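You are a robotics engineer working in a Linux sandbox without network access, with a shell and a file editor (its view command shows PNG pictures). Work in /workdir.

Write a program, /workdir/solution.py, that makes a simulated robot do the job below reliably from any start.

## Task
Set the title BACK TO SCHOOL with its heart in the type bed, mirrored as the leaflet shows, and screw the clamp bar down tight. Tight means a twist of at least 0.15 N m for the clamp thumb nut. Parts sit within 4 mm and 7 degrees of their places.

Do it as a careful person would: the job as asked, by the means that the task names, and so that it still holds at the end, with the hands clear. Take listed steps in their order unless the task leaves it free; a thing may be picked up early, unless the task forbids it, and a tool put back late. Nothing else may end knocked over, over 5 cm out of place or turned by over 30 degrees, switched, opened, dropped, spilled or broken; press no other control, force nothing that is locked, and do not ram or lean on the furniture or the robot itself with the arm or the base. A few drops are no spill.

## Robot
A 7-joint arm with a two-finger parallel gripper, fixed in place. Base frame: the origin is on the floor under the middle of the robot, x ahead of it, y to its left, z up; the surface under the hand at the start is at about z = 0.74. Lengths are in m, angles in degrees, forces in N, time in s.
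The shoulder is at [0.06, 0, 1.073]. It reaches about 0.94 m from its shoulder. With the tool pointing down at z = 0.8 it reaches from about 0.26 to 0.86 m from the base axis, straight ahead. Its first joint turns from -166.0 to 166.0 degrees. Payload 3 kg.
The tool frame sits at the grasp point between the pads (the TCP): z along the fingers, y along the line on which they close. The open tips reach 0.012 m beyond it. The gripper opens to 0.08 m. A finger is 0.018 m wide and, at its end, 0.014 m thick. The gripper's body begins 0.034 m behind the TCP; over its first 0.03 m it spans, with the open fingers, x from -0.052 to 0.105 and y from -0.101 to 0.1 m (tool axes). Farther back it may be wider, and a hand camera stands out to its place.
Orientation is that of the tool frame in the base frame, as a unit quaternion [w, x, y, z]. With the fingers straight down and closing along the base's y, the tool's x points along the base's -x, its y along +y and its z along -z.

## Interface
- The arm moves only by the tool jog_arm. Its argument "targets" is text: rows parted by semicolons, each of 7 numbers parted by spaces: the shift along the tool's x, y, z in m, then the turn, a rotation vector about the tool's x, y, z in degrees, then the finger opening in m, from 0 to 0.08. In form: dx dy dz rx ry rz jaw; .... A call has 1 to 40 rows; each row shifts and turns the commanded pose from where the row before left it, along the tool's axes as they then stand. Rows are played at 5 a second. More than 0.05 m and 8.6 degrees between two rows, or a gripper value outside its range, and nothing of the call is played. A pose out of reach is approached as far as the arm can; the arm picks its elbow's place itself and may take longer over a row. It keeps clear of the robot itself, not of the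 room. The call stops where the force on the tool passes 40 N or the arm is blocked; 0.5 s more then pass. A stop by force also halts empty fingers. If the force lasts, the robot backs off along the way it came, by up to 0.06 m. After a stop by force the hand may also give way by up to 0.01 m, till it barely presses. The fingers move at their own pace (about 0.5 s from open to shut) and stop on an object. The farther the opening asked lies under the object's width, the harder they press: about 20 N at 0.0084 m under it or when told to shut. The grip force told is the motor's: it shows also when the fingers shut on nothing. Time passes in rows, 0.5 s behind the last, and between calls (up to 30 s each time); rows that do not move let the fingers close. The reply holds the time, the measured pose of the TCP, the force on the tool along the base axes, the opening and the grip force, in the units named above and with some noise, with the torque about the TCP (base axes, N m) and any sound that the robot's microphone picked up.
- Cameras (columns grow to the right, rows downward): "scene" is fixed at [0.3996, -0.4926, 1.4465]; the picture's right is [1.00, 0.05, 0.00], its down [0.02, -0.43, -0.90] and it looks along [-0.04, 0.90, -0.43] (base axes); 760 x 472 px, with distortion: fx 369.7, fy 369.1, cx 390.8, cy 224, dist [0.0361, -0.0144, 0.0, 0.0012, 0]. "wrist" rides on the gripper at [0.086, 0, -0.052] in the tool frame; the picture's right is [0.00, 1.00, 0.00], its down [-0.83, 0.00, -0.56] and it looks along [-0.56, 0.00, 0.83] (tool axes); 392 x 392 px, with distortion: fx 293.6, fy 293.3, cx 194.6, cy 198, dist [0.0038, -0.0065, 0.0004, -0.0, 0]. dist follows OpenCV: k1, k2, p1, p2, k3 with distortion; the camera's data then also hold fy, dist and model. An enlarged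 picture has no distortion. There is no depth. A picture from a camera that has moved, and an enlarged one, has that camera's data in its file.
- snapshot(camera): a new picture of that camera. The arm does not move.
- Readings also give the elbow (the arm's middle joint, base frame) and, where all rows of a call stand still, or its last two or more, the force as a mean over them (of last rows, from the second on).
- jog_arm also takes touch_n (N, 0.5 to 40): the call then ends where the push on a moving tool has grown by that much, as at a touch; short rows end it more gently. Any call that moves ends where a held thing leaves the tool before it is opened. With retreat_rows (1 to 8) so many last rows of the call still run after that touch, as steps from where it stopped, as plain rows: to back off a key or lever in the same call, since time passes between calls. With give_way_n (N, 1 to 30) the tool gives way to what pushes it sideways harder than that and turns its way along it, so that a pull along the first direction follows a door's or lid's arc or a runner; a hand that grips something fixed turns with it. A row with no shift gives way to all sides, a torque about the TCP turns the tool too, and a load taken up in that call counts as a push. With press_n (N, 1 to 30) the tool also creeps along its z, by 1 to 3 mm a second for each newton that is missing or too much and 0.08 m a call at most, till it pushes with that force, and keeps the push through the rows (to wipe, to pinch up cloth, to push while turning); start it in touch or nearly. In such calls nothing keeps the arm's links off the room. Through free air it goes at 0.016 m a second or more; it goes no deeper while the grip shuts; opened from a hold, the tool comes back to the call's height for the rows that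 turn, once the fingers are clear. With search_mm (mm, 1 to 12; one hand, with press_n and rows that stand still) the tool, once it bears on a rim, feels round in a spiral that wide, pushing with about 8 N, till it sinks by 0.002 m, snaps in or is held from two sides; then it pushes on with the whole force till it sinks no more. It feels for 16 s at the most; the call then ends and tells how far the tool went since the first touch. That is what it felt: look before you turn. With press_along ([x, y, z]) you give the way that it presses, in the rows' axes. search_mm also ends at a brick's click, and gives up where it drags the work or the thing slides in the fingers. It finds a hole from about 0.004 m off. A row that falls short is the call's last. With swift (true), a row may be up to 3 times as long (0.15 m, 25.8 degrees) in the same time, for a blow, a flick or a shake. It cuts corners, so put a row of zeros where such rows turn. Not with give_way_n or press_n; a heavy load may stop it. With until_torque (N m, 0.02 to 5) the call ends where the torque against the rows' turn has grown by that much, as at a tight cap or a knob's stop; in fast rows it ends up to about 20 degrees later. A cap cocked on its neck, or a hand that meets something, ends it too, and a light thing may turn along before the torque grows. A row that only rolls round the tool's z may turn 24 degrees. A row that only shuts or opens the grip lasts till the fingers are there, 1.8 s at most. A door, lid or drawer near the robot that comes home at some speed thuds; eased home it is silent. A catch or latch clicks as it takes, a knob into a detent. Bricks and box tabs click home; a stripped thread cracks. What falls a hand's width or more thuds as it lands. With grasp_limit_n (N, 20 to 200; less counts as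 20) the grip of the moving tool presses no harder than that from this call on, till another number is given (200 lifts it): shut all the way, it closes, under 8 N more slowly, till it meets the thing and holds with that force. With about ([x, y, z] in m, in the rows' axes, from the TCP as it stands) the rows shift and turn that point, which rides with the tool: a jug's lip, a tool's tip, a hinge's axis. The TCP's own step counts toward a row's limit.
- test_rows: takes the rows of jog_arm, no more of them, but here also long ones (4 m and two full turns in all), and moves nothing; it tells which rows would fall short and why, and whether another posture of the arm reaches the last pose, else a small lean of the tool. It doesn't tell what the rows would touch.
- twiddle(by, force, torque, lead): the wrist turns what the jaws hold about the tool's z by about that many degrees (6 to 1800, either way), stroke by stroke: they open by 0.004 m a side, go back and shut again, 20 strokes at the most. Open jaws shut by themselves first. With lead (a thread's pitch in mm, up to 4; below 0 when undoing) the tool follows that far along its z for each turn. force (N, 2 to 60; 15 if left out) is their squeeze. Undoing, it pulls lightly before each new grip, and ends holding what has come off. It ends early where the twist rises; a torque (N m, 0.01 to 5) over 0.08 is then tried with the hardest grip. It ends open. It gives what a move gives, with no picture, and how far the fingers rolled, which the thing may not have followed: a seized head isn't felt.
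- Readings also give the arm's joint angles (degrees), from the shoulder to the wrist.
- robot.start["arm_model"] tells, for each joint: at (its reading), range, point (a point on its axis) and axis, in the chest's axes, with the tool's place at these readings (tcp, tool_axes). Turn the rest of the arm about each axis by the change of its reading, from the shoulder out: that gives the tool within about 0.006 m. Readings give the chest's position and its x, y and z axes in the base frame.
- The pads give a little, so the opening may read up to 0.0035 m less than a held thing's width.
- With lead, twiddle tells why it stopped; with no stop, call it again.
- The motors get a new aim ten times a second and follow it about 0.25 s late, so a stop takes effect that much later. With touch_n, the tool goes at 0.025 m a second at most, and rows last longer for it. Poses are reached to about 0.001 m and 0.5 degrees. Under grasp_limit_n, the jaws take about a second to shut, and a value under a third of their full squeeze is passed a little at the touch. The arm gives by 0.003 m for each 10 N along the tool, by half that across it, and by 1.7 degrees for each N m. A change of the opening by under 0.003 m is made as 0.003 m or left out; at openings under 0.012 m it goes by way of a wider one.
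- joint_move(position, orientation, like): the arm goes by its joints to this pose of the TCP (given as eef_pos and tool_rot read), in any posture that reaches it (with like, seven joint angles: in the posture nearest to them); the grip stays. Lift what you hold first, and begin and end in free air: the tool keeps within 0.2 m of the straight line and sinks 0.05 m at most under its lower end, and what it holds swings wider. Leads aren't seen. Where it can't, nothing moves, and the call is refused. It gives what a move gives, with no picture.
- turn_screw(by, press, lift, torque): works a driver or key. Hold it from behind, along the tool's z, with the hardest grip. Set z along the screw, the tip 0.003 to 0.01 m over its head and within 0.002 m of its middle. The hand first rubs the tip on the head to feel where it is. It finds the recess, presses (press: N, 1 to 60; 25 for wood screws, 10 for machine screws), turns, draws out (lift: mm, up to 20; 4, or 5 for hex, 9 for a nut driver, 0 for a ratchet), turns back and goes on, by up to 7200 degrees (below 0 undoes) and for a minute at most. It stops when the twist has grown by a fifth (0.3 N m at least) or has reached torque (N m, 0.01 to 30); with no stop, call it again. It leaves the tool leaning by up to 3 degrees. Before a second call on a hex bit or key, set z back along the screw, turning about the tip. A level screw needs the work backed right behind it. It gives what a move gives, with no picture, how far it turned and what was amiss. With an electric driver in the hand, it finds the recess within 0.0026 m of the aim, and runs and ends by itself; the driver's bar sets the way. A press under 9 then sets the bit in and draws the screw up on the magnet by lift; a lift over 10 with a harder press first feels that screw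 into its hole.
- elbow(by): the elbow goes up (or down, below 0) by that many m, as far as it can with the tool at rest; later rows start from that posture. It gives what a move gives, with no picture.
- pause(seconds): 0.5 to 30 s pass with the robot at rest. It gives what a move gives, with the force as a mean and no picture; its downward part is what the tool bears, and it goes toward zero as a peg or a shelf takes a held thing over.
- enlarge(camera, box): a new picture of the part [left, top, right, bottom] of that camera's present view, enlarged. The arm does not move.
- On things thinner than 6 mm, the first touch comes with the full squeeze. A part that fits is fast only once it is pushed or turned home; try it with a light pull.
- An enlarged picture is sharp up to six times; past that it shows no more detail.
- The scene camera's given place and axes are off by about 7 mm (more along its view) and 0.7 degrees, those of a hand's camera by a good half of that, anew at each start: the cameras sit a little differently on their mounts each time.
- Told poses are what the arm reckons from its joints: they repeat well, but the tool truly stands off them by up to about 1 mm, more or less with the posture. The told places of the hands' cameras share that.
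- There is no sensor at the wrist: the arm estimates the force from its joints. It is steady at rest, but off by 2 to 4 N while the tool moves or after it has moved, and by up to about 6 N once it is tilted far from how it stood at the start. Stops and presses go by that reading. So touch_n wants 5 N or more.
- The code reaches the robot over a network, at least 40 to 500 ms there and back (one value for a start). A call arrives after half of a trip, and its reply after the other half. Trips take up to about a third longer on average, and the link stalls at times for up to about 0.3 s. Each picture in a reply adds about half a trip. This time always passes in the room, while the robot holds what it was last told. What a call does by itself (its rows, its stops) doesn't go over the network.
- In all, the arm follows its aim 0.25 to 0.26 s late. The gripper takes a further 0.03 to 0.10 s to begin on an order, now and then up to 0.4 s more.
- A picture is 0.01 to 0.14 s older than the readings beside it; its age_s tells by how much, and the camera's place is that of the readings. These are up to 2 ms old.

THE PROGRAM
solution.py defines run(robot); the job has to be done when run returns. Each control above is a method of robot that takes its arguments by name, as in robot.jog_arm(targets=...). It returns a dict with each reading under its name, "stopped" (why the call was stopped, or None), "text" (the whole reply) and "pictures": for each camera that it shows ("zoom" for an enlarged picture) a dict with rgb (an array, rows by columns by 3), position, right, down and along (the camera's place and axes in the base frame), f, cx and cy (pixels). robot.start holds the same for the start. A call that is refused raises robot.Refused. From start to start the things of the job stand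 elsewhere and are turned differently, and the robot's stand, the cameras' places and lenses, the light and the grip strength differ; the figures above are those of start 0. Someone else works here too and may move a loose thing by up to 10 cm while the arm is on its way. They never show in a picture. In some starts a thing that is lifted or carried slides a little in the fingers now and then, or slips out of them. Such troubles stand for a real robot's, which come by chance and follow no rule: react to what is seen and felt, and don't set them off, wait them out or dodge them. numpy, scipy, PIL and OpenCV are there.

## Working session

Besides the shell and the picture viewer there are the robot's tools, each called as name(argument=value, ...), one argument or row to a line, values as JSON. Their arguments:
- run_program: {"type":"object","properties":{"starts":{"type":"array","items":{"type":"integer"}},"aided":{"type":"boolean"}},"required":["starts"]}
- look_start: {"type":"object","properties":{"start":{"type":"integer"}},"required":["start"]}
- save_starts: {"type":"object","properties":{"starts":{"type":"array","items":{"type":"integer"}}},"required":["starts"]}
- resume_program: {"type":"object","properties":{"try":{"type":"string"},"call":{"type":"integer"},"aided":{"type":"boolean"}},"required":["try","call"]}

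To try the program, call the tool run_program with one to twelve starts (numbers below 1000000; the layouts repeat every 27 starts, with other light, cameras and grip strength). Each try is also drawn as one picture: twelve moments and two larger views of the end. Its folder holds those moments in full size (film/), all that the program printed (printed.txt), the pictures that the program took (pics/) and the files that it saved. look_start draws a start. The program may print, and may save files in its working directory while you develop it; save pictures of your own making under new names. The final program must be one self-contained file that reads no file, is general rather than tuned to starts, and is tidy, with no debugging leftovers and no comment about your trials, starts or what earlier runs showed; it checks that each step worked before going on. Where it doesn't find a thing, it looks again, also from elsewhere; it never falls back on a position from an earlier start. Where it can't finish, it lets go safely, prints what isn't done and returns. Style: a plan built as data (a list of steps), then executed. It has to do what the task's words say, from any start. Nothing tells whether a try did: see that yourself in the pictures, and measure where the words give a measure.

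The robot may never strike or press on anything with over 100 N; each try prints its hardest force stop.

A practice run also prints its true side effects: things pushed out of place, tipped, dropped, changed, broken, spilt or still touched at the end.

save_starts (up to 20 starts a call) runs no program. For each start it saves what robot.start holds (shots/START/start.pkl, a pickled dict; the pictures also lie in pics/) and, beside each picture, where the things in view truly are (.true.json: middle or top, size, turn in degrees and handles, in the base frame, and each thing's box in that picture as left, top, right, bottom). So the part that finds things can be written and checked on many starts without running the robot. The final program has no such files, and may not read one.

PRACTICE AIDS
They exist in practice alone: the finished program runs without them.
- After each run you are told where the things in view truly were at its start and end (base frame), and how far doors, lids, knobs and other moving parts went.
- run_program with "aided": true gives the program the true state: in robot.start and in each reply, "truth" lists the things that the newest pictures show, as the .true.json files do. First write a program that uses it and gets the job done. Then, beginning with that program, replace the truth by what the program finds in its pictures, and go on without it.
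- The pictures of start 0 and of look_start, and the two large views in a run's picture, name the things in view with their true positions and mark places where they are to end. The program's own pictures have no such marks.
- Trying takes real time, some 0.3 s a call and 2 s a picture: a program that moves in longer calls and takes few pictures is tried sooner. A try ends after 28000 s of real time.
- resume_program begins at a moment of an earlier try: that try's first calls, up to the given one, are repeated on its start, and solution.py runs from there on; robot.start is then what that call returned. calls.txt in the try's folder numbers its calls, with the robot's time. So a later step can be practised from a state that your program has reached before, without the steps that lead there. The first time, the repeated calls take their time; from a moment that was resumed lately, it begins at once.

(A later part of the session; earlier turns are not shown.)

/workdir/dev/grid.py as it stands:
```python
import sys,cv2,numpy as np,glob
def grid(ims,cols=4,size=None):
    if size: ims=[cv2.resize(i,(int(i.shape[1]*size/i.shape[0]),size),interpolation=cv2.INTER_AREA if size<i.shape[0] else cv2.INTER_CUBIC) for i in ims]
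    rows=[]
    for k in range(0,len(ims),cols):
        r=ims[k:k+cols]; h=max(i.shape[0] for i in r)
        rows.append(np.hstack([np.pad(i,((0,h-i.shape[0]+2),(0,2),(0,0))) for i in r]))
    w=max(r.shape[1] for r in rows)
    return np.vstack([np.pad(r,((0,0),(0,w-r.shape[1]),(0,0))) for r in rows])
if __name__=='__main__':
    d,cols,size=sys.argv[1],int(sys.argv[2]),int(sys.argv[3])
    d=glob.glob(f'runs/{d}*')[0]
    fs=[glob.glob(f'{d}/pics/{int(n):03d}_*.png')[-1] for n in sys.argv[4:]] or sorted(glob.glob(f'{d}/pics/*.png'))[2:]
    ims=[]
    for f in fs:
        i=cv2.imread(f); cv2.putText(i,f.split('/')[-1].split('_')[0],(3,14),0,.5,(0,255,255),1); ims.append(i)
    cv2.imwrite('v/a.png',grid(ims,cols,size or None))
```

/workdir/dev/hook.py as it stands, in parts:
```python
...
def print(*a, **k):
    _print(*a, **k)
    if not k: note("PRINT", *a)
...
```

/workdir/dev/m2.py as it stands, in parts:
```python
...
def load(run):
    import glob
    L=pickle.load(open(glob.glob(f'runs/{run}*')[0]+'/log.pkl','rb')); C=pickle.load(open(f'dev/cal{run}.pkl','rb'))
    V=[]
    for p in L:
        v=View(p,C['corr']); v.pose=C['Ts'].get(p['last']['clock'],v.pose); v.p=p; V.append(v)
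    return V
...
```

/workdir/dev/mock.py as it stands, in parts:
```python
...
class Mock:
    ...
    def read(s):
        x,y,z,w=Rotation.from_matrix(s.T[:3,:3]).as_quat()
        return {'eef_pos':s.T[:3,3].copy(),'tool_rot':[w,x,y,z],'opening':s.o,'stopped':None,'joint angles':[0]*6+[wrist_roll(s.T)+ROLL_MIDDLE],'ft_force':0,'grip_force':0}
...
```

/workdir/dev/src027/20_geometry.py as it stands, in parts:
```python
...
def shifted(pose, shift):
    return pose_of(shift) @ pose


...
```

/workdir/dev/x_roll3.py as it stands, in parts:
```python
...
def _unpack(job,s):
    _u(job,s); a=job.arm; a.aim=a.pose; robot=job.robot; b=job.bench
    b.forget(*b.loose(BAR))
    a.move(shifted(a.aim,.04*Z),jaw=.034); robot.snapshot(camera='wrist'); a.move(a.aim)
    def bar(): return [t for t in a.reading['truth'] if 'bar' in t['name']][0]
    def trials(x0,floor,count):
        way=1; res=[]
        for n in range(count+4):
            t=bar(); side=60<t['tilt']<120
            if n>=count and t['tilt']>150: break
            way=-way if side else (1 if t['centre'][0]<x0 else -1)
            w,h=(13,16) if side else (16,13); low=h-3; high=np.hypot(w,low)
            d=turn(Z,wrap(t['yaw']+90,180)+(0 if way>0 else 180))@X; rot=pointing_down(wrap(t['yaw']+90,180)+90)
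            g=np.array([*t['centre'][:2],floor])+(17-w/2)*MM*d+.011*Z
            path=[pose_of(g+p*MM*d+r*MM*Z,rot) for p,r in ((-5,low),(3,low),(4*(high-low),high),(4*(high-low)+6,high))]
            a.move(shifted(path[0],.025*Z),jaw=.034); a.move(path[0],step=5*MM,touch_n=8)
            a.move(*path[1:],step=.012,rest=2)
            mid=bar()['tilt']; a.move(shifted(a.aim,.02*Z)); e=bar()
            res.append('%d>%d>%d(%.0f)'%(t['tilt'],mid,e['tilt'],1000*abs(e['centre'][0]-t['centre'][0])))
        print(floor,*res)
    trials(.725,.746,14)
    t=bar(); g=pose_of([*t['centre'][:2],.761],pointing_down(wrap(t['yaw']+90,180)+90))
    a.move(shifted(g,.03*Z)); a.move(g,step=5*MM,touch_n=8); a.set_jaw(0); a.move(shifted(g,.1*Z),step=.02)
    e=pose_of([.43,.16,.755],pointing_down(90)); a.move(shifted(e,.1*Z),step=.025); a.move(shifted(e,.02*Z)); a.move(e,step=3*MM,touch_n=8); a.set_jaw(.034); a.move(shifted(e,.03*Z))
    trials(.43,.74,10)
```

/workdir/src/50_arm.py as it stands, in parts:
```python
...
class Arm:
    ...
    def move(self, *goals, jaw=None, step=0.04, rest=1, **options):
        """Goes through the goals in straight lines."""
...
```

```bash
cd /workdir && cat src/80_job.py src/90_plan.py
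```

```text
# --------------------------------------------------------------------------------------
# The steps of the job
# --------------------------------------------------------------------------------------

ROWS = {"long": ("B", "A", "C", "K", "heart", "T", "O"), "short": ("S", "C", "H", "O", "O", "L")}
STUDS = {"right": 1, "left": -1}
TIGHT = 0.16  # N m
BAR_GRIP = pose_of(np.multiply((22, 0, BAR_TOP - 7 + FINGERTIP), MM), pointing_down(180))
NUT_GRIP = pose_of((2.5 + FINGERTIP) * MM * Z, pointing_down(0))


def slot(pocket, index):
    """A block's pose in the bed. Mirrored, a row runs from the pocket's right end to the left."""
    middle, half = np.multiply(POCKETS[pocket], MM)
    widths = [BLOCKS[name].width for name in ROWS[pocket]]
    return pose_of([half - sum(widths[:index]) - widths[index] / 2, middle, POCKET_FLOOR * MM])


class Typesetter(Handler):
    def __init__(self, robot):
        super().__init__(robot)
        self.set = {}  # the parts that have been put in the bed, by their places

    def in_bed(self, thing):
        return inv(self.bench.bed.pose) @ thing.pose

    def set_block(self, pocket, index):
        """Lowers a block into its pocket beside the row and slides it up; the last one goes mid-gap."""
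        block, place = BLOCKS[ROWS[pocket][index]], slot(pocket, index)
        half, last = block.width / 2 / MM, index == len(ROWS[pocket]) - 1
        self.fetch(block, self.ready_grips(place, (half - 10.8, 0, 20), ((0, 0), (0.6, 180))))
        self.bring(shifted(place, -2 * MM * X), 30)
        lag = self.row_lag(pocket, index - 1) if index else 0
        entry = shifted(place, ((lag - ROW_SLACK * MM) / 2 if last else lag - 2.5 * MM) * X)
        for aside in ((0, 0), (0, 0), (0, 0.45), (0, -0.45), (0.9, 0), (-0.9, 0), (0, 0.9), (0, -0.9)):
            if self.bench.room(self.tool_for(place, 0.5), 2 * BODY_HALF * MM + 3 * MM, [self.held]) < -MM:
                raise Setback(f"held like this, the {block.name} leaves the fingers no room in the bed")
            target = shifted(entry, np.r_[aside, 0] * MM)
            self.line_up(target, 7.5, [(-half, 0, 0), (half, 0, 0)], (0.5 if last else 1.2, 0.22))
            if self.lower(target, 0.7) < 2:
                break
            self.go(shifted(self.arm.aim, 6 * MM * Z), step=3 * MM)
            self.measure_grip()
        else:
            raise Setback(f"the {block.name} does not go into its pocket")
        if not last:
            self.arm.move(self.tool_for(shifted(place, [MM, aside[1] * MM, 0]), 0.7), step=MM, free=False)
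            note("slide", md(inv(place) @ self.held_in_bed()), self.arm.reading["ft_force"])  # DEV
        self.set[pocket, index] = self.release(1.7 * MM)
        if not self.block_in_place(pocket, index, self.look(self.set[pocket, index].middle, 0.03)):
            raise Setback(f"the {block.name} does not stand in its place")

    def row_lag(self, pocket, index):
        """How far a block stands short of its slot. Seen from close by, it tells where the bed lies lengthwise."""
        bed, thing = self.bench.bed, self.set[pocket, index]
        if self.arm.pose[:3, 0] @ bed.pose[:3, 0] > 0:
            seated, support = self.fit_seated(pocket, index, self.singled_out(thing, self.look(thing.middle, 0.025)))
            lag = (inv(bed.pose @ slot(pocket, index)) @ seated)[0, 3]
            note("row", lag * 1000, support)  # DEV
            if support > 0.7:
                self.bench.move_bed(bed.pose @ pose_of(np.clip(lag, -2.5 * MM, 2.5 * MM) * X))
                thing.pose = seated
        return min(0, (inv(slot(pocket, index)) @ self.in_bed(thing))[0, 3])

    def singled_out(self, thing, view):
        """The view with all else that stands around a part in the bed screened off."""
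        bench = self.bench
        return view.behind(bench.boxes([thing, bench.bed, self.held]) + BED.at(bench.bed.pose, -MM))

    def fit_seated(self, pocket, index, view):
        guesses = [self.bench.bed.pose @ slot(pocket, index) @ pose_of(x * MM * X) for x in (1, -1, -3)]
        return best_fit([view], self.set[pocket, index].shape, guesses, (4, 2, 0.05, 0.05, 0.05, 3), (1.5, 0.9, 0.5))

    def block_in_place(self, pocket, index, view):
        thing, place = self.set[pocket, index], self.bench.bed.pose @ slot(pocket, index)
        view = self.singled_out(thing, view)
        seated, _ = self.fit_seated(pocket, index, view)
        thing.pose, support = fit_edges([view], thing.shape, seated, (4, 4, 1.5, 4, 4, 4), (0.4, 0.3, 0.2, 0.2))
        sight = place[:3, 3] - view.eye
        blur = 0.06 * sight @ sight  # depth is the least sure part of a fit
        depth = np.clip((thing.pose - seated)[:3, 3] @ unit(sight), -blur, blur)
        thing.pose = shifted(thing.pose, -depth * unit(sight))
        off = to_twist(inv(place) @ thing.pose)
        note("placed", thing.shape.name, md(from_twist(off)), support)  # DEV
        thing.placed = bool(support > 0.66 and (np.abs(off[:3] / MM + [1, 0, 0]) < (4, 2.5, 3)).all()
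                            and np.degrees(norm(off[3:])) < 5)
        return thing.placed

    def read_rows(self):
        """Looks at the whole title from above; returns the slots whose block is not in its place."""
        self.study_bed()
        wrong = []
        for pocket, names in ROWS.items():
            for group in (range(3), range(3, len(names))):
                view = self.look([self.set[pocket, index].middle for index in group], 0.022)
                wrong += [(pocket, index) for index in group if not self.block_in_place(pocket, index, view)]
        return wrong

    def proofread(self):
        for pocket, index in self.read_rows():
            self.set_block(pocket, index)

    def lay_bar(self):
        """Brings the bar down between the rows on to the tips of the studs, and lets it slide home."""
        self.fetch(BAR, [(0, BAR_GRIP)])
        place = self.handiest(pose_of(BED_TOP * MM * Z), self.grip)
        self.bring(place @ pose_of([8 * MM, 24 * MM, 0]), 30)
        self.go(self.tool_for(place, 30))
        self.line_up(place, 21, [(-STUD_X, 0, 0), (STUD_X, 0, 0)], (0.35, 0.35))
        fingertips = apply(place @ self.grip, Fingers(self.arm.opening).corners)[:, 2].min() / MM
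        self.lower(place, max(8, POCKET_FLOOR + GLYPH_TOP + 2 - fingertips))
        bar = self.set["bar"] = self.release(3 * MM)
        bar.pose, bar.placed = self.bench.bed.pose @ place, True

    def seat_bar(self):
        """Sees that the bar has gone down both studs; eases it down or lays it anew if it has not."""
        for visit in range(6):
            self.study_bed()
            high = self.high_bar_ends()
            if self.set["bar"].placed:
                return
            if high and visit % 3 < 2:
                self.ease_bar_end(high[visit % len(high)])
            else:
                self.lay_bar()
        raise Setback("the bar does not sit on its studs")

    def high_bar_ends(self):
        """Looks at the bar from the bed's long side; returns the ends that have not gone down their studs."""
        bench, bar = self.bench, self.set["bar"]
        seats = np.array([(-STUD_X, 0, BED_TOP), (STUD_X, 0, BED_TOP)]) * MM
        views = [self.look(apply(bench.bed.pose, seat * [0.9, 1, 1.5]), 0.036).behind(bench.boxes([bench.bed, bar]))
                 for seat in seats]
        ends = [seats + np.outer(rises, MM * Z) for rises in itertools.product((0, 6, 13), repeat=2)]
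        guesses = [bench.bed.pose @ pose_of((a + b) / 2, swing(X, b - a)) for a, b in ends]
        bar.pose, support = best_fit(views, BAR, guesses, (2, 0.7, 2, 0.3, 1, 0.3), (1.5, 0.9, 0.5, 0.3))
        offsets = (apply(self.in_bed(bar), seats * X) - seats) / MM
        note("bar", offsets.ravel(), support)  # DEV
        bar.placed = bool(support > 0.55 and np.abs(offsets).max() < 3.5)
        return [side for side, offset in zip((-1, 1), offsets) if support > 0.55 and offset[2] >= 3.5]

    def ease_bar_end(self, side):
        """Rests the shut fingers on an end of the bar that hangs on its stud, and jiggles it down."""
        spot = apply(self.set["bar"].pose, np.multiply((side * 81, 0, BAR_TOP + FINGERTIP), MM))
        tool = min((pose_of(spot, self.bench.bed.pose[:3, :3] @ pointing_down(yaw)) for yaw in (0, 180)),
                   key=lambda pose: abs(wrist_roll(pose)))
        self.travel(backed_off(tool, 0.03))
        self.arm.set_jaw(0)
        self.arm.move(backed_off(tool, -5 * MM), step=2 * MM, touch_n=5, free=False)
        ring = [self.arm.aim @ pose_of(turn(Z, 45 * k) @ X * 0.12 * k * MM) for k in range(1, 20)]
        self.arm.move(*ring, self.arm.aim, press_n=5)
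        note("ease", md(inv(tool) @ self.arm.pose), self.arm.reading["ft_force"])  # DEV
        self.open_and_leave(0)

    def nut_seat(self, side):
        return self.handiest(pose_of(np.multiply((side * STUD_X, 0, BED_TOP + TAB_TOP), MM)), NUT_GRIP)

    def start_nut(self, side):
        """Sets a nut on a stud and starts it on the thread."""
        seat, bed = self.nut_seat(side), self.bench.bed
        self.fetch(NUT, [(0, NUT_GRIP)])
        self.bring(seat, 35)
        stud = self.look(apply(bed.pose @ seat, 7 * MM * Z), 0.012).behind(self.set["bar"].boxes)
        pose, _ = fit_edges([stud], BED, bed.pose, (2, 2, 0.01, 0.001, 0.001, 0.001), (1, 0.6, 0.3, 0.2))
        note("stud", md(inv(bed.pose) @ pose))  # DEV
        self.bench.move_bed(pose)
        for aside in sorted(itertools.product((0, 1.1, -1.1, 2.2, -2.2), (0, 1.2, -1.2)), key=norm):
            target = shifted(seat, np.r_[aside, 0] * MM)
            self.line_up(target, 13, [(0, 0, 0)], (0.4, 0.4))
            if self.lower(target, THREAD_LENGTH - 1) < THREAD_LENGTH + 2:
                break
        else:
            raise Setback("the nut does not go on its stud")
        self.catch_thread()
        self.set["nut", side] = self.release(3 * MM)
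        if self.nut_height(side) is None:
            raise Setback("the nut has not stayed on its stud")

    def catch_thread(self):
        """Turns the nut in the fingers back to find the thread, then on under a light push."""
        self.go(self.arm.aim @ pose_of(rotation=turn(Z, -STROKE / 2)), free=False)
        self.arm.move(self.arm.aim @ pose_of(rotation=turn(Z, STROKE)), press_n=5)

    def nut_height(self, side):
        """How many mm a nut stands over the bar, or None if it is not on its stud."""
        nut, seat = self.set["nut", side], self.bench.bed.pose @ self.nut_seat(side)
        view = self.look(apply(seat, NUT.middle), 0.025)
        seen = max((fit_nut(view, seat @ pose_of(rise * MM * Z)) for rise in (0, 3, 6)), key=lambda fit: fit.match)
        off = (inv(seat) @ seen.pose)[:3, 3] / MM
        note("nut", md(inv(seat) @ seen.pose), seen.match)  # DEV
        nut.pose = seen.pose
        nut.placed = bool(seen.match > FAIR_MATCH and norm(off[:2]) < 4
                          and angle_between(seen.pose[:3, 2], seat[:3, 2]) < 7)
        return off[2] if nut.placed else None

    def tighten_nut(self, side):
        """Runs a nut down in strokes that clear the bar, until it has held the twist twice."""
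        if not self.set["nut", side].placed:
            self.start_nut(side)
        bed, grip, opening = self.bench.bed, self.nut_seat(side) @ NUT_GRIP, (2 * NUT_RADIUS + 6) * MM
        self.travel(backed_off(bed.pose @ grip, 0.055))
        height, holds = np.inf, 0
        for visit in range(12):
            before, height = height, self.nut_height(side) if self.measure_bed() else None
            if height is None:
                raise Setback("the nut is not under the hand")
            middle = bed.pose @ grip
            middle[:2, 3] = self.set["nut", side].pose[:2, 3]
            if not visit:
                self.reach_in(middle, opening + 4 * MM)
            stuck = height > before - 0.35
            if stuck and height > THREAD_LENGTH / 2:
                self.go(middle, free=False)
                self.arm.set_jaw(0)
                self.catch_thread()
                self.arm.set_jaw(opening)
            elif stuck or height < 0.8:
                holds = holds + 1 if self.arm.twist(TIGHT) else 0
            count = 3 if holds else int(np.clip(height / THREAD_PITCH * 360 / STROKE + 2, 4, 12))
            if self.arm.strokes(middle, count, opening):
                self.open_and_leave(3 * MM)
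                raise Setback("the fingers met something while turning the nut")
            self.go(middle @ pose_of(rotation=turn(Z, -15)), free=False)
            if holds == 2:
                return self.open_and_leave(2 * MM)
        self.open_and_leave(2 * MM)
        raise Setback("the nut does not come tight")

    def inspect(self):
        wrong = [ROWS[pocket][index] for pocket, index in self.read_rows()]
        heights = {name: self.nut_height(side) for name, side in STUDS.items()}
        wrong += [f"{name} nut" for name, height in heights.items() if height is None or height > 4]
        if wrong:
            raise Setback("out of place: " + ", ".join(wrong))


# --------------------------------------------------------------------------------------
# The plan, and carrying it out
# --------------------------------------------------------------------------------------


@dataclass
class Step:
    title: str
    action: object
    arguments: tuple = ()


PLAN = [
    Step("calibrate the hand camera", Typesetter.calibrate),
    Step("find the cutting mat", Typesetter.locate_mat),
    Step("find the parts", Typesetter.survey),
    Step("measure the type bed", Typesetter.study_bed),
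    *(Step(f"set {name} in the {pocket} pocket", Typesetter.set_block, (pocket, index))
      for pocket, names in ROWS.items() for index, name in enumerate(names)),
    Step("proofread the title", Typesetter.proofread),
    Step("lay the clamp bar on", Typesetter.lay_bar),
    Step("seat the clamp bar", Typesetter.seat_bar),
    *(Step(f"{verb} the {name} nut", action, (side,)) for name, side in STUDS.items()
      for verb, action in (("start", Typesetter.start_nut), ("tighten", Typesetter.tighten_nut))),
    Step("inspect the work", Typesetter.inspect),
]
RECOVER = Step("empty the hand", Typesetter.recover)
STAND_CLEAR = Step("take the hand away", Typesetter.stand_clear)
TRIES = 6


def attempt(job, step):
    try:
        step.action(job, *step.arguments)
        return True
    except (Setback, job.robot.Refused, ValueError, IndexError, cv2.error) as trouble:
        if not isinstance(trouble, Setback): note("TRACE", __import__("traceback").format_exc())  # DEV
        print(f"{step.title}: {trouble}")
        return False


def achieve(job, step):
    for _ in range(TRIES):
        if attempt(job, step):
            return True
        attempt(job, RECOVER)
    return False


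def run(robot):
    robot = dev_robot(robot)  # DEV
    job = Typesetter(robot)
    for number, step in enumerate(PLAN):
        if dev_step(job, number, step): continue  # DEV
        if not achieve(job, step):
            print("Not done:", "; ".join(left.title for left in PLAN[number:]))
            break
    else:
        print("The title is set and clamped.")
    dev_step(job, len(PLAN), None)  # DEV
    attempt(job, STAND_CLEAR)
```

```bash
cd /workdir && cat dev/t41.py; ls runs/030_start195; cat build.py; sed -n 1,200p dev/hook.py 2>/dev/null | head -100
```

```text
exec(open('dev/lib.py').read())
run=sys.argv[1]
R=recs(run)
for k in map(int,sys.argv[2:]):
    n,kw,r=R[k]
    if 'eef_pos' in r:
        w,x,y,z=r['tool_rot']; M=Rotation.from_quat([x,y,z,w]).as_matrix()
        print(k,n,len(kw.get('targets','').split(';')),'rows',np.array(r['eef_pos'])*1000,'x',M[:,0],'z',M[:,2],'F',r['ft_force'],'T',r['ft_torque'],r['opening'],r['joint angles'])
        if r['stopped']: print('   ',kw['targets'][:400]); print('   ',r['text'][:300])
    else: print(k,n)
S=states(run); b=bench(S[9]); print('mat',md(b.mat))
for t in b.things:
    if not t.placed: print(t.shape.name,t.middle*1000,apply(inv(b.mat),t.middle)*1000)
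calls.txt
film
film.png
notes.txt
pics
printed.txt
rec.pkl
solution.py
"""build.py [final] | [skip=a-b] [resume=RUN:STEP] [extra=file]"""
import sys,glob,pickle
o=dict(a.split('=') for a in sys.argv[1:] if '=' in a)
s=''.join(open(f).read() for f in sorted(glob.glob('src/*.py')))
if 'final' in sys.argv: s=''.join(l for l in s.splitlines(True) if not l.rstrip().endswith('# DEV'))
else:
    s+=open('dev/hook.py').read()
    s+='SKIP = %r\n'%[k for r in o.get('skip','').split(',') if r for k in range(int(r.split('-')[0]),int(r.split('-')[-1])+1)]
    r=[]
    for one in filter(None,o.get('resume','').split(',')):
        run,k=one.split(':'); d=glob.glob(f'runs/{run}')[0]; st=pickle.load(open(d+'/states.pkl','rb'))[int(k)]; r.append((int(k),pickle.dumps(st))); print(d,'call',st['call'])
    s+='RESUMES = %r\n'%(r,)
    if 'extra' in o: s+=open(o['extra']).read()
compile(s,'solution.py','exec'); open('solution.py','w').write(s); print(len(s.splitlines()),'lines')


# ---- development hooks
import pickle, time, os
np.set_printoptions(precision=2, suppress=True, linewidth=200)
_D = {"n": 0, "log": open("notes.txt", "w"), "rec": open("rec.pkl", "wb"), "t0": time.time(), "clock": 0}
def md(T): return to_twist(T) * [1e3, 1e3, 1e3, 57.296, 57.296, 57.296]
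def _f(a):
    if isinstance(a, Thing): return "%s@%s yaw %.1f tilt %.1f m %.2f%s" % (a.shape.name, (a.middle * 1000).round(1), heading(a.pose[:3, 0]), angle_between(a.pose[:3, 2], Z), a.match, "" if a.legible else " unread")
    if isinstance(a, (float, np.floating)): return "%.4g" % a
    return str(a)
def note(*a): print("#%d" % _D["n"], *map(_f, a), file=_D["log"], flush=True)
_print = print
def print(*a, **k):
    _print(*a, **k)
    if not k: note("PRINT", *a)
class _R:
    def __init__(s, r): s._r = r; s.start = r.start; s.Refused = r.Refused
    def __getattr__(s, k):
        def call(**kw):
            _D["n"] += 1
            r = getattr(s._r, k)(**kw)
            _D["clock"] = r.get("clock", _D["clock"])
            pickle.dump((_D["n"], k, kw, {a: b for a, b in r.items() if a not in ("pictures",)}), _D["rec"]); _D["rec"].flush()
            if r.get("stopped") and k != "test_rows": note("stopped:", str(r["stopped"])[:150])
            if "would fall short" in r: note("short:", str(r["would fall short"])[:110])
            return r
        return call
def dev_robot(r):
    global RESUME
    RESUME = min(RESUMES, key=lambda s: norm(pickle.loads(s[1])["aim"][:3, 3] - r.start["eef_pos"]), default=None)
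    return _R(r)
def _pack(job):
    names = {id(s): k for k, s in dict(BLOCKS, bed=BED, bar=BAR, nut=NUT, chip=REST, lump=LUMP).items()}
    b = job.bench
    return dict(corr=job.arm.correction, cast=job.arm.cast, bias=job.arm.bias, aim=job.arm.aim, mat=b and b.mat, things=b and [(names[id(t.shape)], t.pose, t.match, t.legible, t.placed) for t in b.things],
                set={k: b.things.index(t) for k, t in job.set.items() if t in b.things}, call=_D["n"])
def _unpack(job, s):
    shapes = dict(BLOCKS, bed=BED, bar=BAR, nut=NUT, chip=REST, lump=LUMP)
    job.arm.correction, job.arm.cast, job.arm.bias, job.arm.aim = s["corr"], s["cast"], s["bias"], s["aim"]
    job.bench = Bench(s["mat"]); job.bench.things = [Thing(shapes[t[0]], *t[1:]) for t in s["things"]]
    job.set = {k: job.bench.things[i] for k, i in s["set"].items()}; _D["n"] = s["call"] + 1
_S = {}
def dev_step(job, number, step):
    if RESUME:
        if number < RESUME[0]: return True
        if number == RESUME[0]: _unpack(job, pickle.loads(RESUME[1]))
    if number in SKIP: return True
    _S[number] = _pack(job); pickle.dump(_S, open("states.pkl", "wb"))
    note("=====", number, step and step.title, "robot %ds real %ds" % (_D["clock"], time.time() - _D["t0"]))
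```

View /workdir/runs/030_start195/film.png

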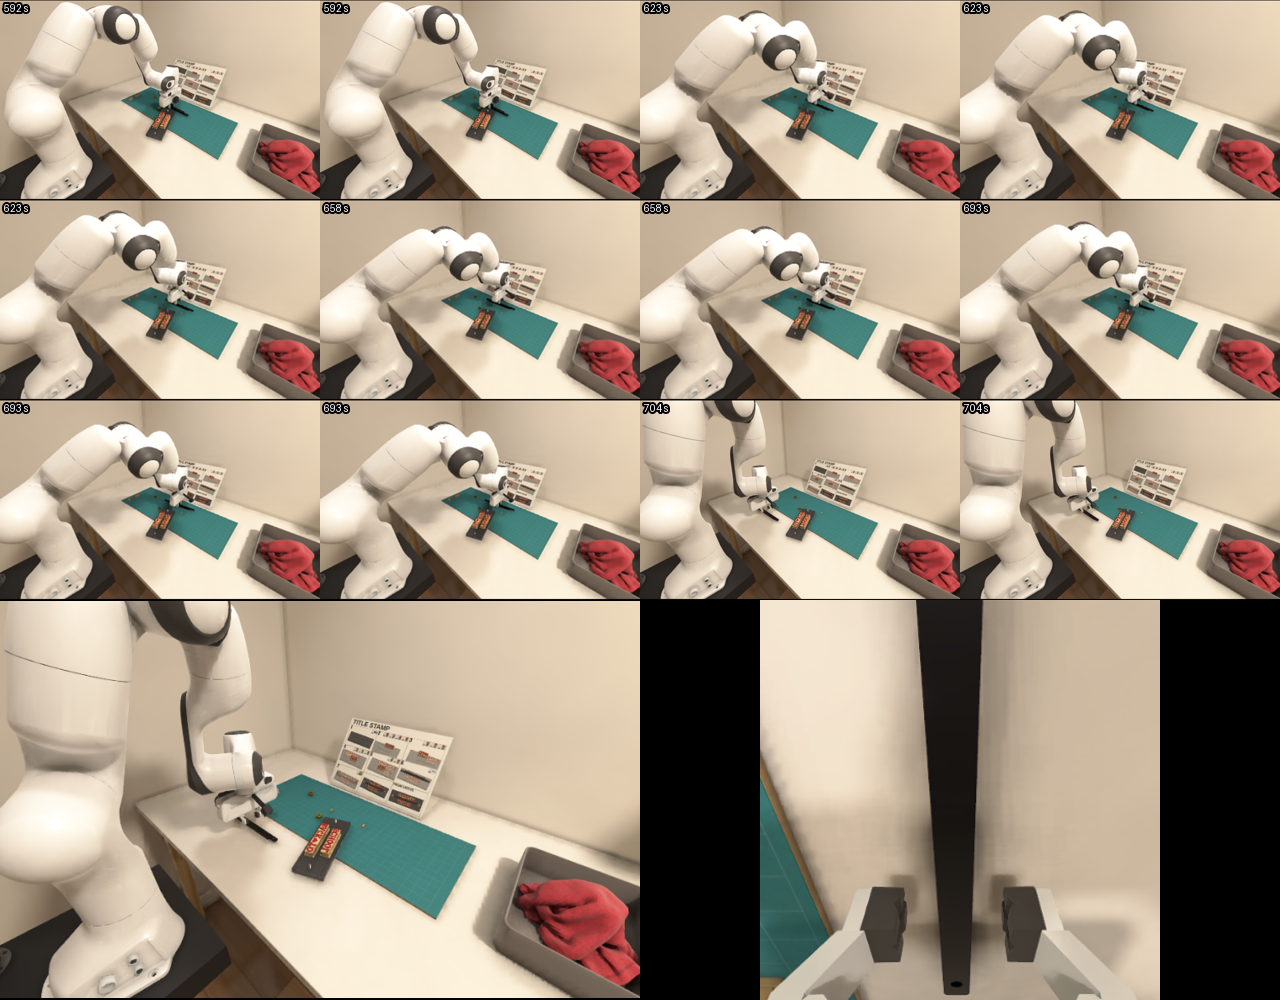

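```bash
cd /workdir && cat runs/030_start195/notes.txt | cut -c1-220; cat dev/lib.py; python3 - <<'E'
import pickle
f=open('runs/030_start195/rec.pkl','rb')
while True:
    try: n,k,kw,r=pickle.load(f)
    except EOFError: break
    t=[t for t in r.get('truth',[]) if 'bar' in t['name']]
    if r.get('stopped') or n>478 or 456<n<468: print(n,k,r.get('eef_pos'),r.get('ft_force'),r.get('stopped'),[(x['centre'],x['tilt']) for x in t])
E
```

```text
#466 PRINT 0.746 180>90>90(44) 90>180>180(25) 180>90>90(38) 90>180>180(27) 180>90>90(36) 90>180>180(18) 180>180>180(16) 180>90>90(34) 90>180>180(22) 180>90>90(30) 90>180>180(18) 180>124>124(36) 124>180>180(18) 180>90>90(
#469 stopped: stopped in row 1: the force on the tool passed its limit at 40 N (the readings are from after the stop); the commanded pose is now the measured one
import sys,glob,pickle,json,time
sys.path.insert(0,'dev')
from grid import grid
for _f in sorted(glob.glob('src/*.py')): exec(compile(open(_f).read(),_f,'exec'))
np.set_printoptions(precision=2,suppress=True,linewidth=170)
def md(T): return to_twist(T)*[1e3,1e3,1e3,57.296,57.296,57.296]
def draw(v,items,k=2,gam=.7):
    im=cv2.resize((255*(v.rgb[:,:,::-1]/255.)**gam).astype('u1'),None,fx=k,fy=k,interpolation=cv2.INTER_CUBIC)
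    for sh,T in items:
        e=apply(inv(T),v.eye); P=apply(T,joined(sh.edges(e),sh.grooves(e),sh.borders(e))[0]); P=P[v.shows(P)]
        for u in v.project(P): cv2.circle(im,tuple(int(round(c)) for c in (u+.5)*k-.5),1 if k>1 else 0,(0,255,0),-1)
    return im
def loadlog(run): return pickle.load(open(glob.glob(f'runs/{run}*')[0]+'/log.pkl','rb'))
def note(*a): pass
def rdir(run): return glob.glob(f'runs/{run}*')[0]
def recs(run):
    f=open(rdir(run)+'/rec.pkl','rb'); R={}
    while True:
        try: n,k,kw,r=pickle.load(f); R[n]=(k,kw,r)
        except EOFError: return R
def states(run): return pickle.load(open(rdir(run)+'/states.pkl','rb'))
def picfile(run,n):
    R=recs(run); ks=[k for k,r in R.items() if r[0]=='enlarge']; fs=sorted(glob.glob(rdir(run)+'/pics/*_zoom.json'),key=lambda f:int(f.split('/')[-1].split('_')[0]))
    return fs[len(fs)-len(ks)+ks.index(n)][:-5]
def pic(run,n):
    f=picfile(run,n); p=json.load(open(f+'.json')); p['rgb']=cv2.imread(f+'.png')[:,:,::-1]
    S=states(run); s=S[max(S)]; v=View(p,s['corr'],s['cast']); R=recs(run); v.o=[r[2]['opening'] for k,r in R.items() if k<n and 'opening' in r[2]][-1]
    v.screens=[(v.tool,*b) for b in finger_boxes(v.o)]; return v
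def rect(v,T,half,res=.05e-3):
    a=np.arange(-half[0],half[0]+1e-9,res);b=np.arange(half[1],-half[1]-1e-9,-res)
    A,B=np.meshgrid(a,b); return sample(v.smooth,v.project(apply(T,np.dstack([A,B,0*A]))))[:,:,::-1].astype('u1').copy()
def bench(s):
    shapes=dict(BLOCKS,bed=BED,bar=BAR,nut=NUT,chip=REST,lump=LUMP); b=Bench(s['mat']); b.things=[Thing(shapes[t[0]],*t[1:]) for t in s['things']]; return b
457 jog_arm [0.7415, -0.0504, 0.7762] [-0.1, -1.3, -0.1] None [([0.709, -0.053, 0.752], 180)]
458 jog_arm [0.7419, -0.0506, 0.7959] [1.2, -1.3, 1.2] None [([0.709, -0.053, 0.752], 180)]
459 jog_arm [0.7129, -0.0527, 0.7923] [-1.2, -1.2, 1.9] None [([0.709, -0.053, 0.752], 180)]
460 jog_arm [0.7135, -0.0527, 0.7669] [0.1, -2.1, 1.7] None [([0.709, -0.053, 0.752], 180)]
461 jog_arm [0.7589, -0.0493, 0.7764] [0.0, -2.0, 0.6] None [([0.746, -0.049, 0.754], 90)]
462 jog_arm [0.7593, -0.0491, 0.796] [-0.7, -0.6, 0.4] None [([0.746, -0.049, 0.754], 90)]
463 jog_arm [0.7412, -0.0498, 0.7953] [-0.3, -1.4, 1.7] None [([0.746, -0.049, 0.754], 90)]
464 jog_arm [0.7414, -0.0496, 0.77] [-2.1, 0.1, 2.3] None [([0.746, -0.049, 0.754], 90)]
465 jog_arm [0.7085, -0.0538, 0.7751] [0.9, -0.6, 2.0] None [([0.73, -0.051, 0.752], 180)]
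466 jog_arm [0.7083, -0.0535, 0.7947] [-0.1, -0.9, 1.6] None [([0.73, -0.051, 0.752], 180)]
467 jog_arm [0.7302, -0.0508, 0.7906] [-1.3, -1.5, 1.8] None [([0.73, -0.051, 0.752], 180)]
469 jog_arm [0.7307, -0.0508, 0.7614] [-2.3, -3.5, 2.4] stopped in row 1: the force on the tool passed its limit at 40 N (the readings are from after the stop); the commanded pose is now the measured one [([0.731, -0.051, 0.752], 180)]
```

```bash
cd /workdir && python3 - <<'E'
s=open('dev/x_roll3.py').read()
s=s.replace("    trials(.725,.746,14)\n","")
s=s.replace("    def bar(): return [t for t in a.reading['truth'] if 'bar' in t['name']][0]\n","""    def bar():
        if not [t for t in a.reading['truth'] if 'bar' in t['name']]:
            r=robot.snapshot(camera='scene'); a.move(a.aim)
            return [t for t in r['truth']+a.reading['truth'] if 'bar' in t['name']][0]
        return [t for t in a.reading['truth'] if 'bar' in t['name']][0]
""")
open('dev/x_roll4.py','w').write(s)
E
python3 build.py resume=027_start195:18 skip=20-24 extra=dev/x_roll4.py
```

```text
runs/027_start195 call 402
2178 lines
```

resume_program(
  try="027_start195",
  call=413,
  aided=true,
)

```text
start 195: the program crashed; ended at 617 s after 15 calls; force stops 0; side effects: none; picture: runs/031_start195/film.png
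truly, at the start (base frame, m): steel type bed middle [0.513, -0.086, 0.759], turned 20.0 degrees; letter b type block middle [0.621, 0.086, 0.758], turned -64.0 degrees; letter a type block middle [0.397, -0.381, 0.752], turned 105.0 degrees; letter c type block middle [0.765, -0.032, 0.758], turned 117.0 degrees; letter k type block middle [0.505, 0.25, 0.758], turned -25.0 degrees; heart type block middle [0.505, -0.362, 0.758], turned 97.0 degrees; letter t type block middle [0.628, -0.424, 0.758], turned -177.0 degrees; letter o type block middle [0.573, 0.081, 0.758], turned -127.0 degrees; letter s type block middle [0.707, 0.046, 0.758], turned -74.0 degrees; letter c type block middle [0.524, 0.066, 0.758], turned 121.0 degrees; letter h type block middle [0.606, -0.266, 0.758], turned -69.0 degrees; letter o type block middle [0.552, 0.216, 0.758], turned 149.0 degrees; letter o type block middle [0.676, -0.348, 0.758], turned -11.0 degrees; letter l type block middle [0.742, -0.11, 0.758], turned 138.0 degrees; black clamp bar middle [0.67, -0.05, 0.759], turned -90.0 degrees; clamp thumb nut middle [0.706, 0.158, 0.751], turned 8.0 degrees
truly, at the end (base frame, m): 
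Traceback (most recent call last):
  File "solution.py", line 2090, in run
    if dev_step(job, number, step): continue  # DEV
       ~~~~~~~~^^^^^^^^^^^^^^^^^^^
  File "solution.py", line 2144, in dev_step
    if number == RESUME[0]: _unpack(job, pickle.loads(RESUME[1]))
                            ~~~~~~~^^^^^^^^^^^^^^^^^^^^^^^^^^^^^^
  File "solution.py", line 2178, in _unpack
    trials(.43,.74,10)
    ~~~~~~^^^^^^^^^^^^
  File "solution.py", line 2163, in trials
    t=bar(); side=60<t['tilt']<120
  File "solution.py", line 2158, in bar
    return [t for t in r['truth']+a.reading['truth'] if 'bar' in t['name']][0]
           ~~~~~~~~~~~~~~~~~~~~~~~~~~~~~~~~~~~~~~~~~~~~~~~~~~~~~~~~~~~~~~~~^^^
IndexError: list index out of range
```

```bash
cd /workdir && python3 - <<'E'
s=open('dev/x_roll4.py').read()
a=s.index("    def bar():"); b=s.index("    def trials")
s=s[:a]+"""    def bar():
        for up in (0,.05,.1,.15):
            found=[t for t in a.reading['truth'] if 'bar' in t['name']]
            if found: return found[0]
            here=a.aim; a.move(shifted(here,(up+.04)*Z)); r=robot.snapshot(camera='wrist'); a.move(here)
            found=[t for t in r['truth'] if 'bar' in t['name']]
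            if found: return found[0]
"""+s[b:]
s=s.replace("    trials(.43,.74,10)","    try: trials(.43,.74,10)\n    except TypeError: print('no truth')")
open('dev/x_roll4.py','w').write(s)
E
python3 build.py resume=027_start195:18 skip=20-24 extra=dev/x_roll4.py
```

```text
runs/027_start195 call 402
2181 lines
```

resume_program(
  try="027_start195",
  call=413,
  aided=true,
)

```text
start 195: the program ran to its end; ended at 3442 s after 1378 calls; force stops 0; side effects: none; picture: runs/032_start195/film.png
truly, at the start (base frame, m): steel type bed middle [0.513, -0.086, 0.759], turned 20.0 degrees; letter b type block middle [0.621, 0.086, 0.758], turned -64.0 degrees; letter a type block middle [0.397, -0.381, 0.752], turned 105.0 degrees; letter c type block middle [0.765, -0.032, 0.758], turned 117.0 degrees; letter k type block middle [0.505, 0.25, 0.758], turned -25.0 degrees; heart type block middle [0.505, -0.362, 0.758], turned 97.0 degrees; letter t type block middle [0.628, -0.424, 0.758], turned -177.0 degrees; letter o type block middle [0.573, 0.081, 0.758], turned -127.0 degrees; letter s type block middle [0.707, 0.046, 0.758], turned -74.0 degrees; letter c type block middle [0.524, 0.066, 0.758], turned 121.0 degrees; letter h type block middle [0.606, -0.266, 0.758], turned -69.0 degrees; letter o type block middle [0.552, 0.216, 0.758], turned 149.0 degrees; letter o type block middle [0.676, -0.348, 0.758], turned -11.0 degrees; letter l type block middle [0.742, -0.11, 0.758], turned 138.0 degrees; black clamp bar middle [0.67, -0.05, 0.759], turned -90.0 degrees; clamp thumb nut middle [0.706, 0.158, 0.751], turned 8.0 degrees
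truly, at the end (base frame, m): steel type bed middle [0.513, -0.086, 0.759], turned 20.0 degrees; letter b type block middle [0.561, -0.045, 0.768], turned 20.0 degrees; letter a type block middle [0.544, -0.051, 0.768], turned 20.0 degrees; letter c type block middle [0.549, -0.095, 0.768], turned 20.0 degrees; letter k type block middle [0.509, -0.064, 0.767], turned 20.0 degrees; heart type block middle [0.489, -0.071, 0.766], turned 20.0 degrees; letter t type block middle [0.471, -0.078, 0.766], turned 20.0 degrees; letter o type block middle [0.451, -0.086, 0.766], turned -158.0 degrees; letter s type block middle [0.564, -0.089, 0.768], turned 20.0 degrees; letter c type block middle [0.526, -0.058, 0.767], turned 20.0 degrees; letter h type block middle [0.531, -0.101, 0.767], turned 20.0 degrees; letter o type block middle [0.513, -0.108, 0.767], turned -160.0 degrees; letter o type block middle [0.495, -0.114, 0.767], turned 20.0 degrees; letter l type block middle [0.477, -0.121, 0.766], turned 20.0 degrees; black clamp bar middle [0.427, 0.157, 0.746], turned -86.0 degrees; clamp thumb nut middle [0.706, 0.158, 0.751], turned 8.0 degrees
no truth
lay the clamp bar on: the bar could not be brought into the hand
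lay the clamp bar on: the bar could not be brought into the hand
lay the clamp bar on: the bar could not be brought into the hand
lay the clamp bar on: the bar could not be brought into the hand
lay the clamp bar on: the bar could not be brought into the hand
lay the clamp bar on: the bar could not be brought into the hand
Not done: lay the clamp bar on; seat the clamp bar; start the right nut; tighten the right nut; start the left nut; tighten the left nut; inspect the work
```

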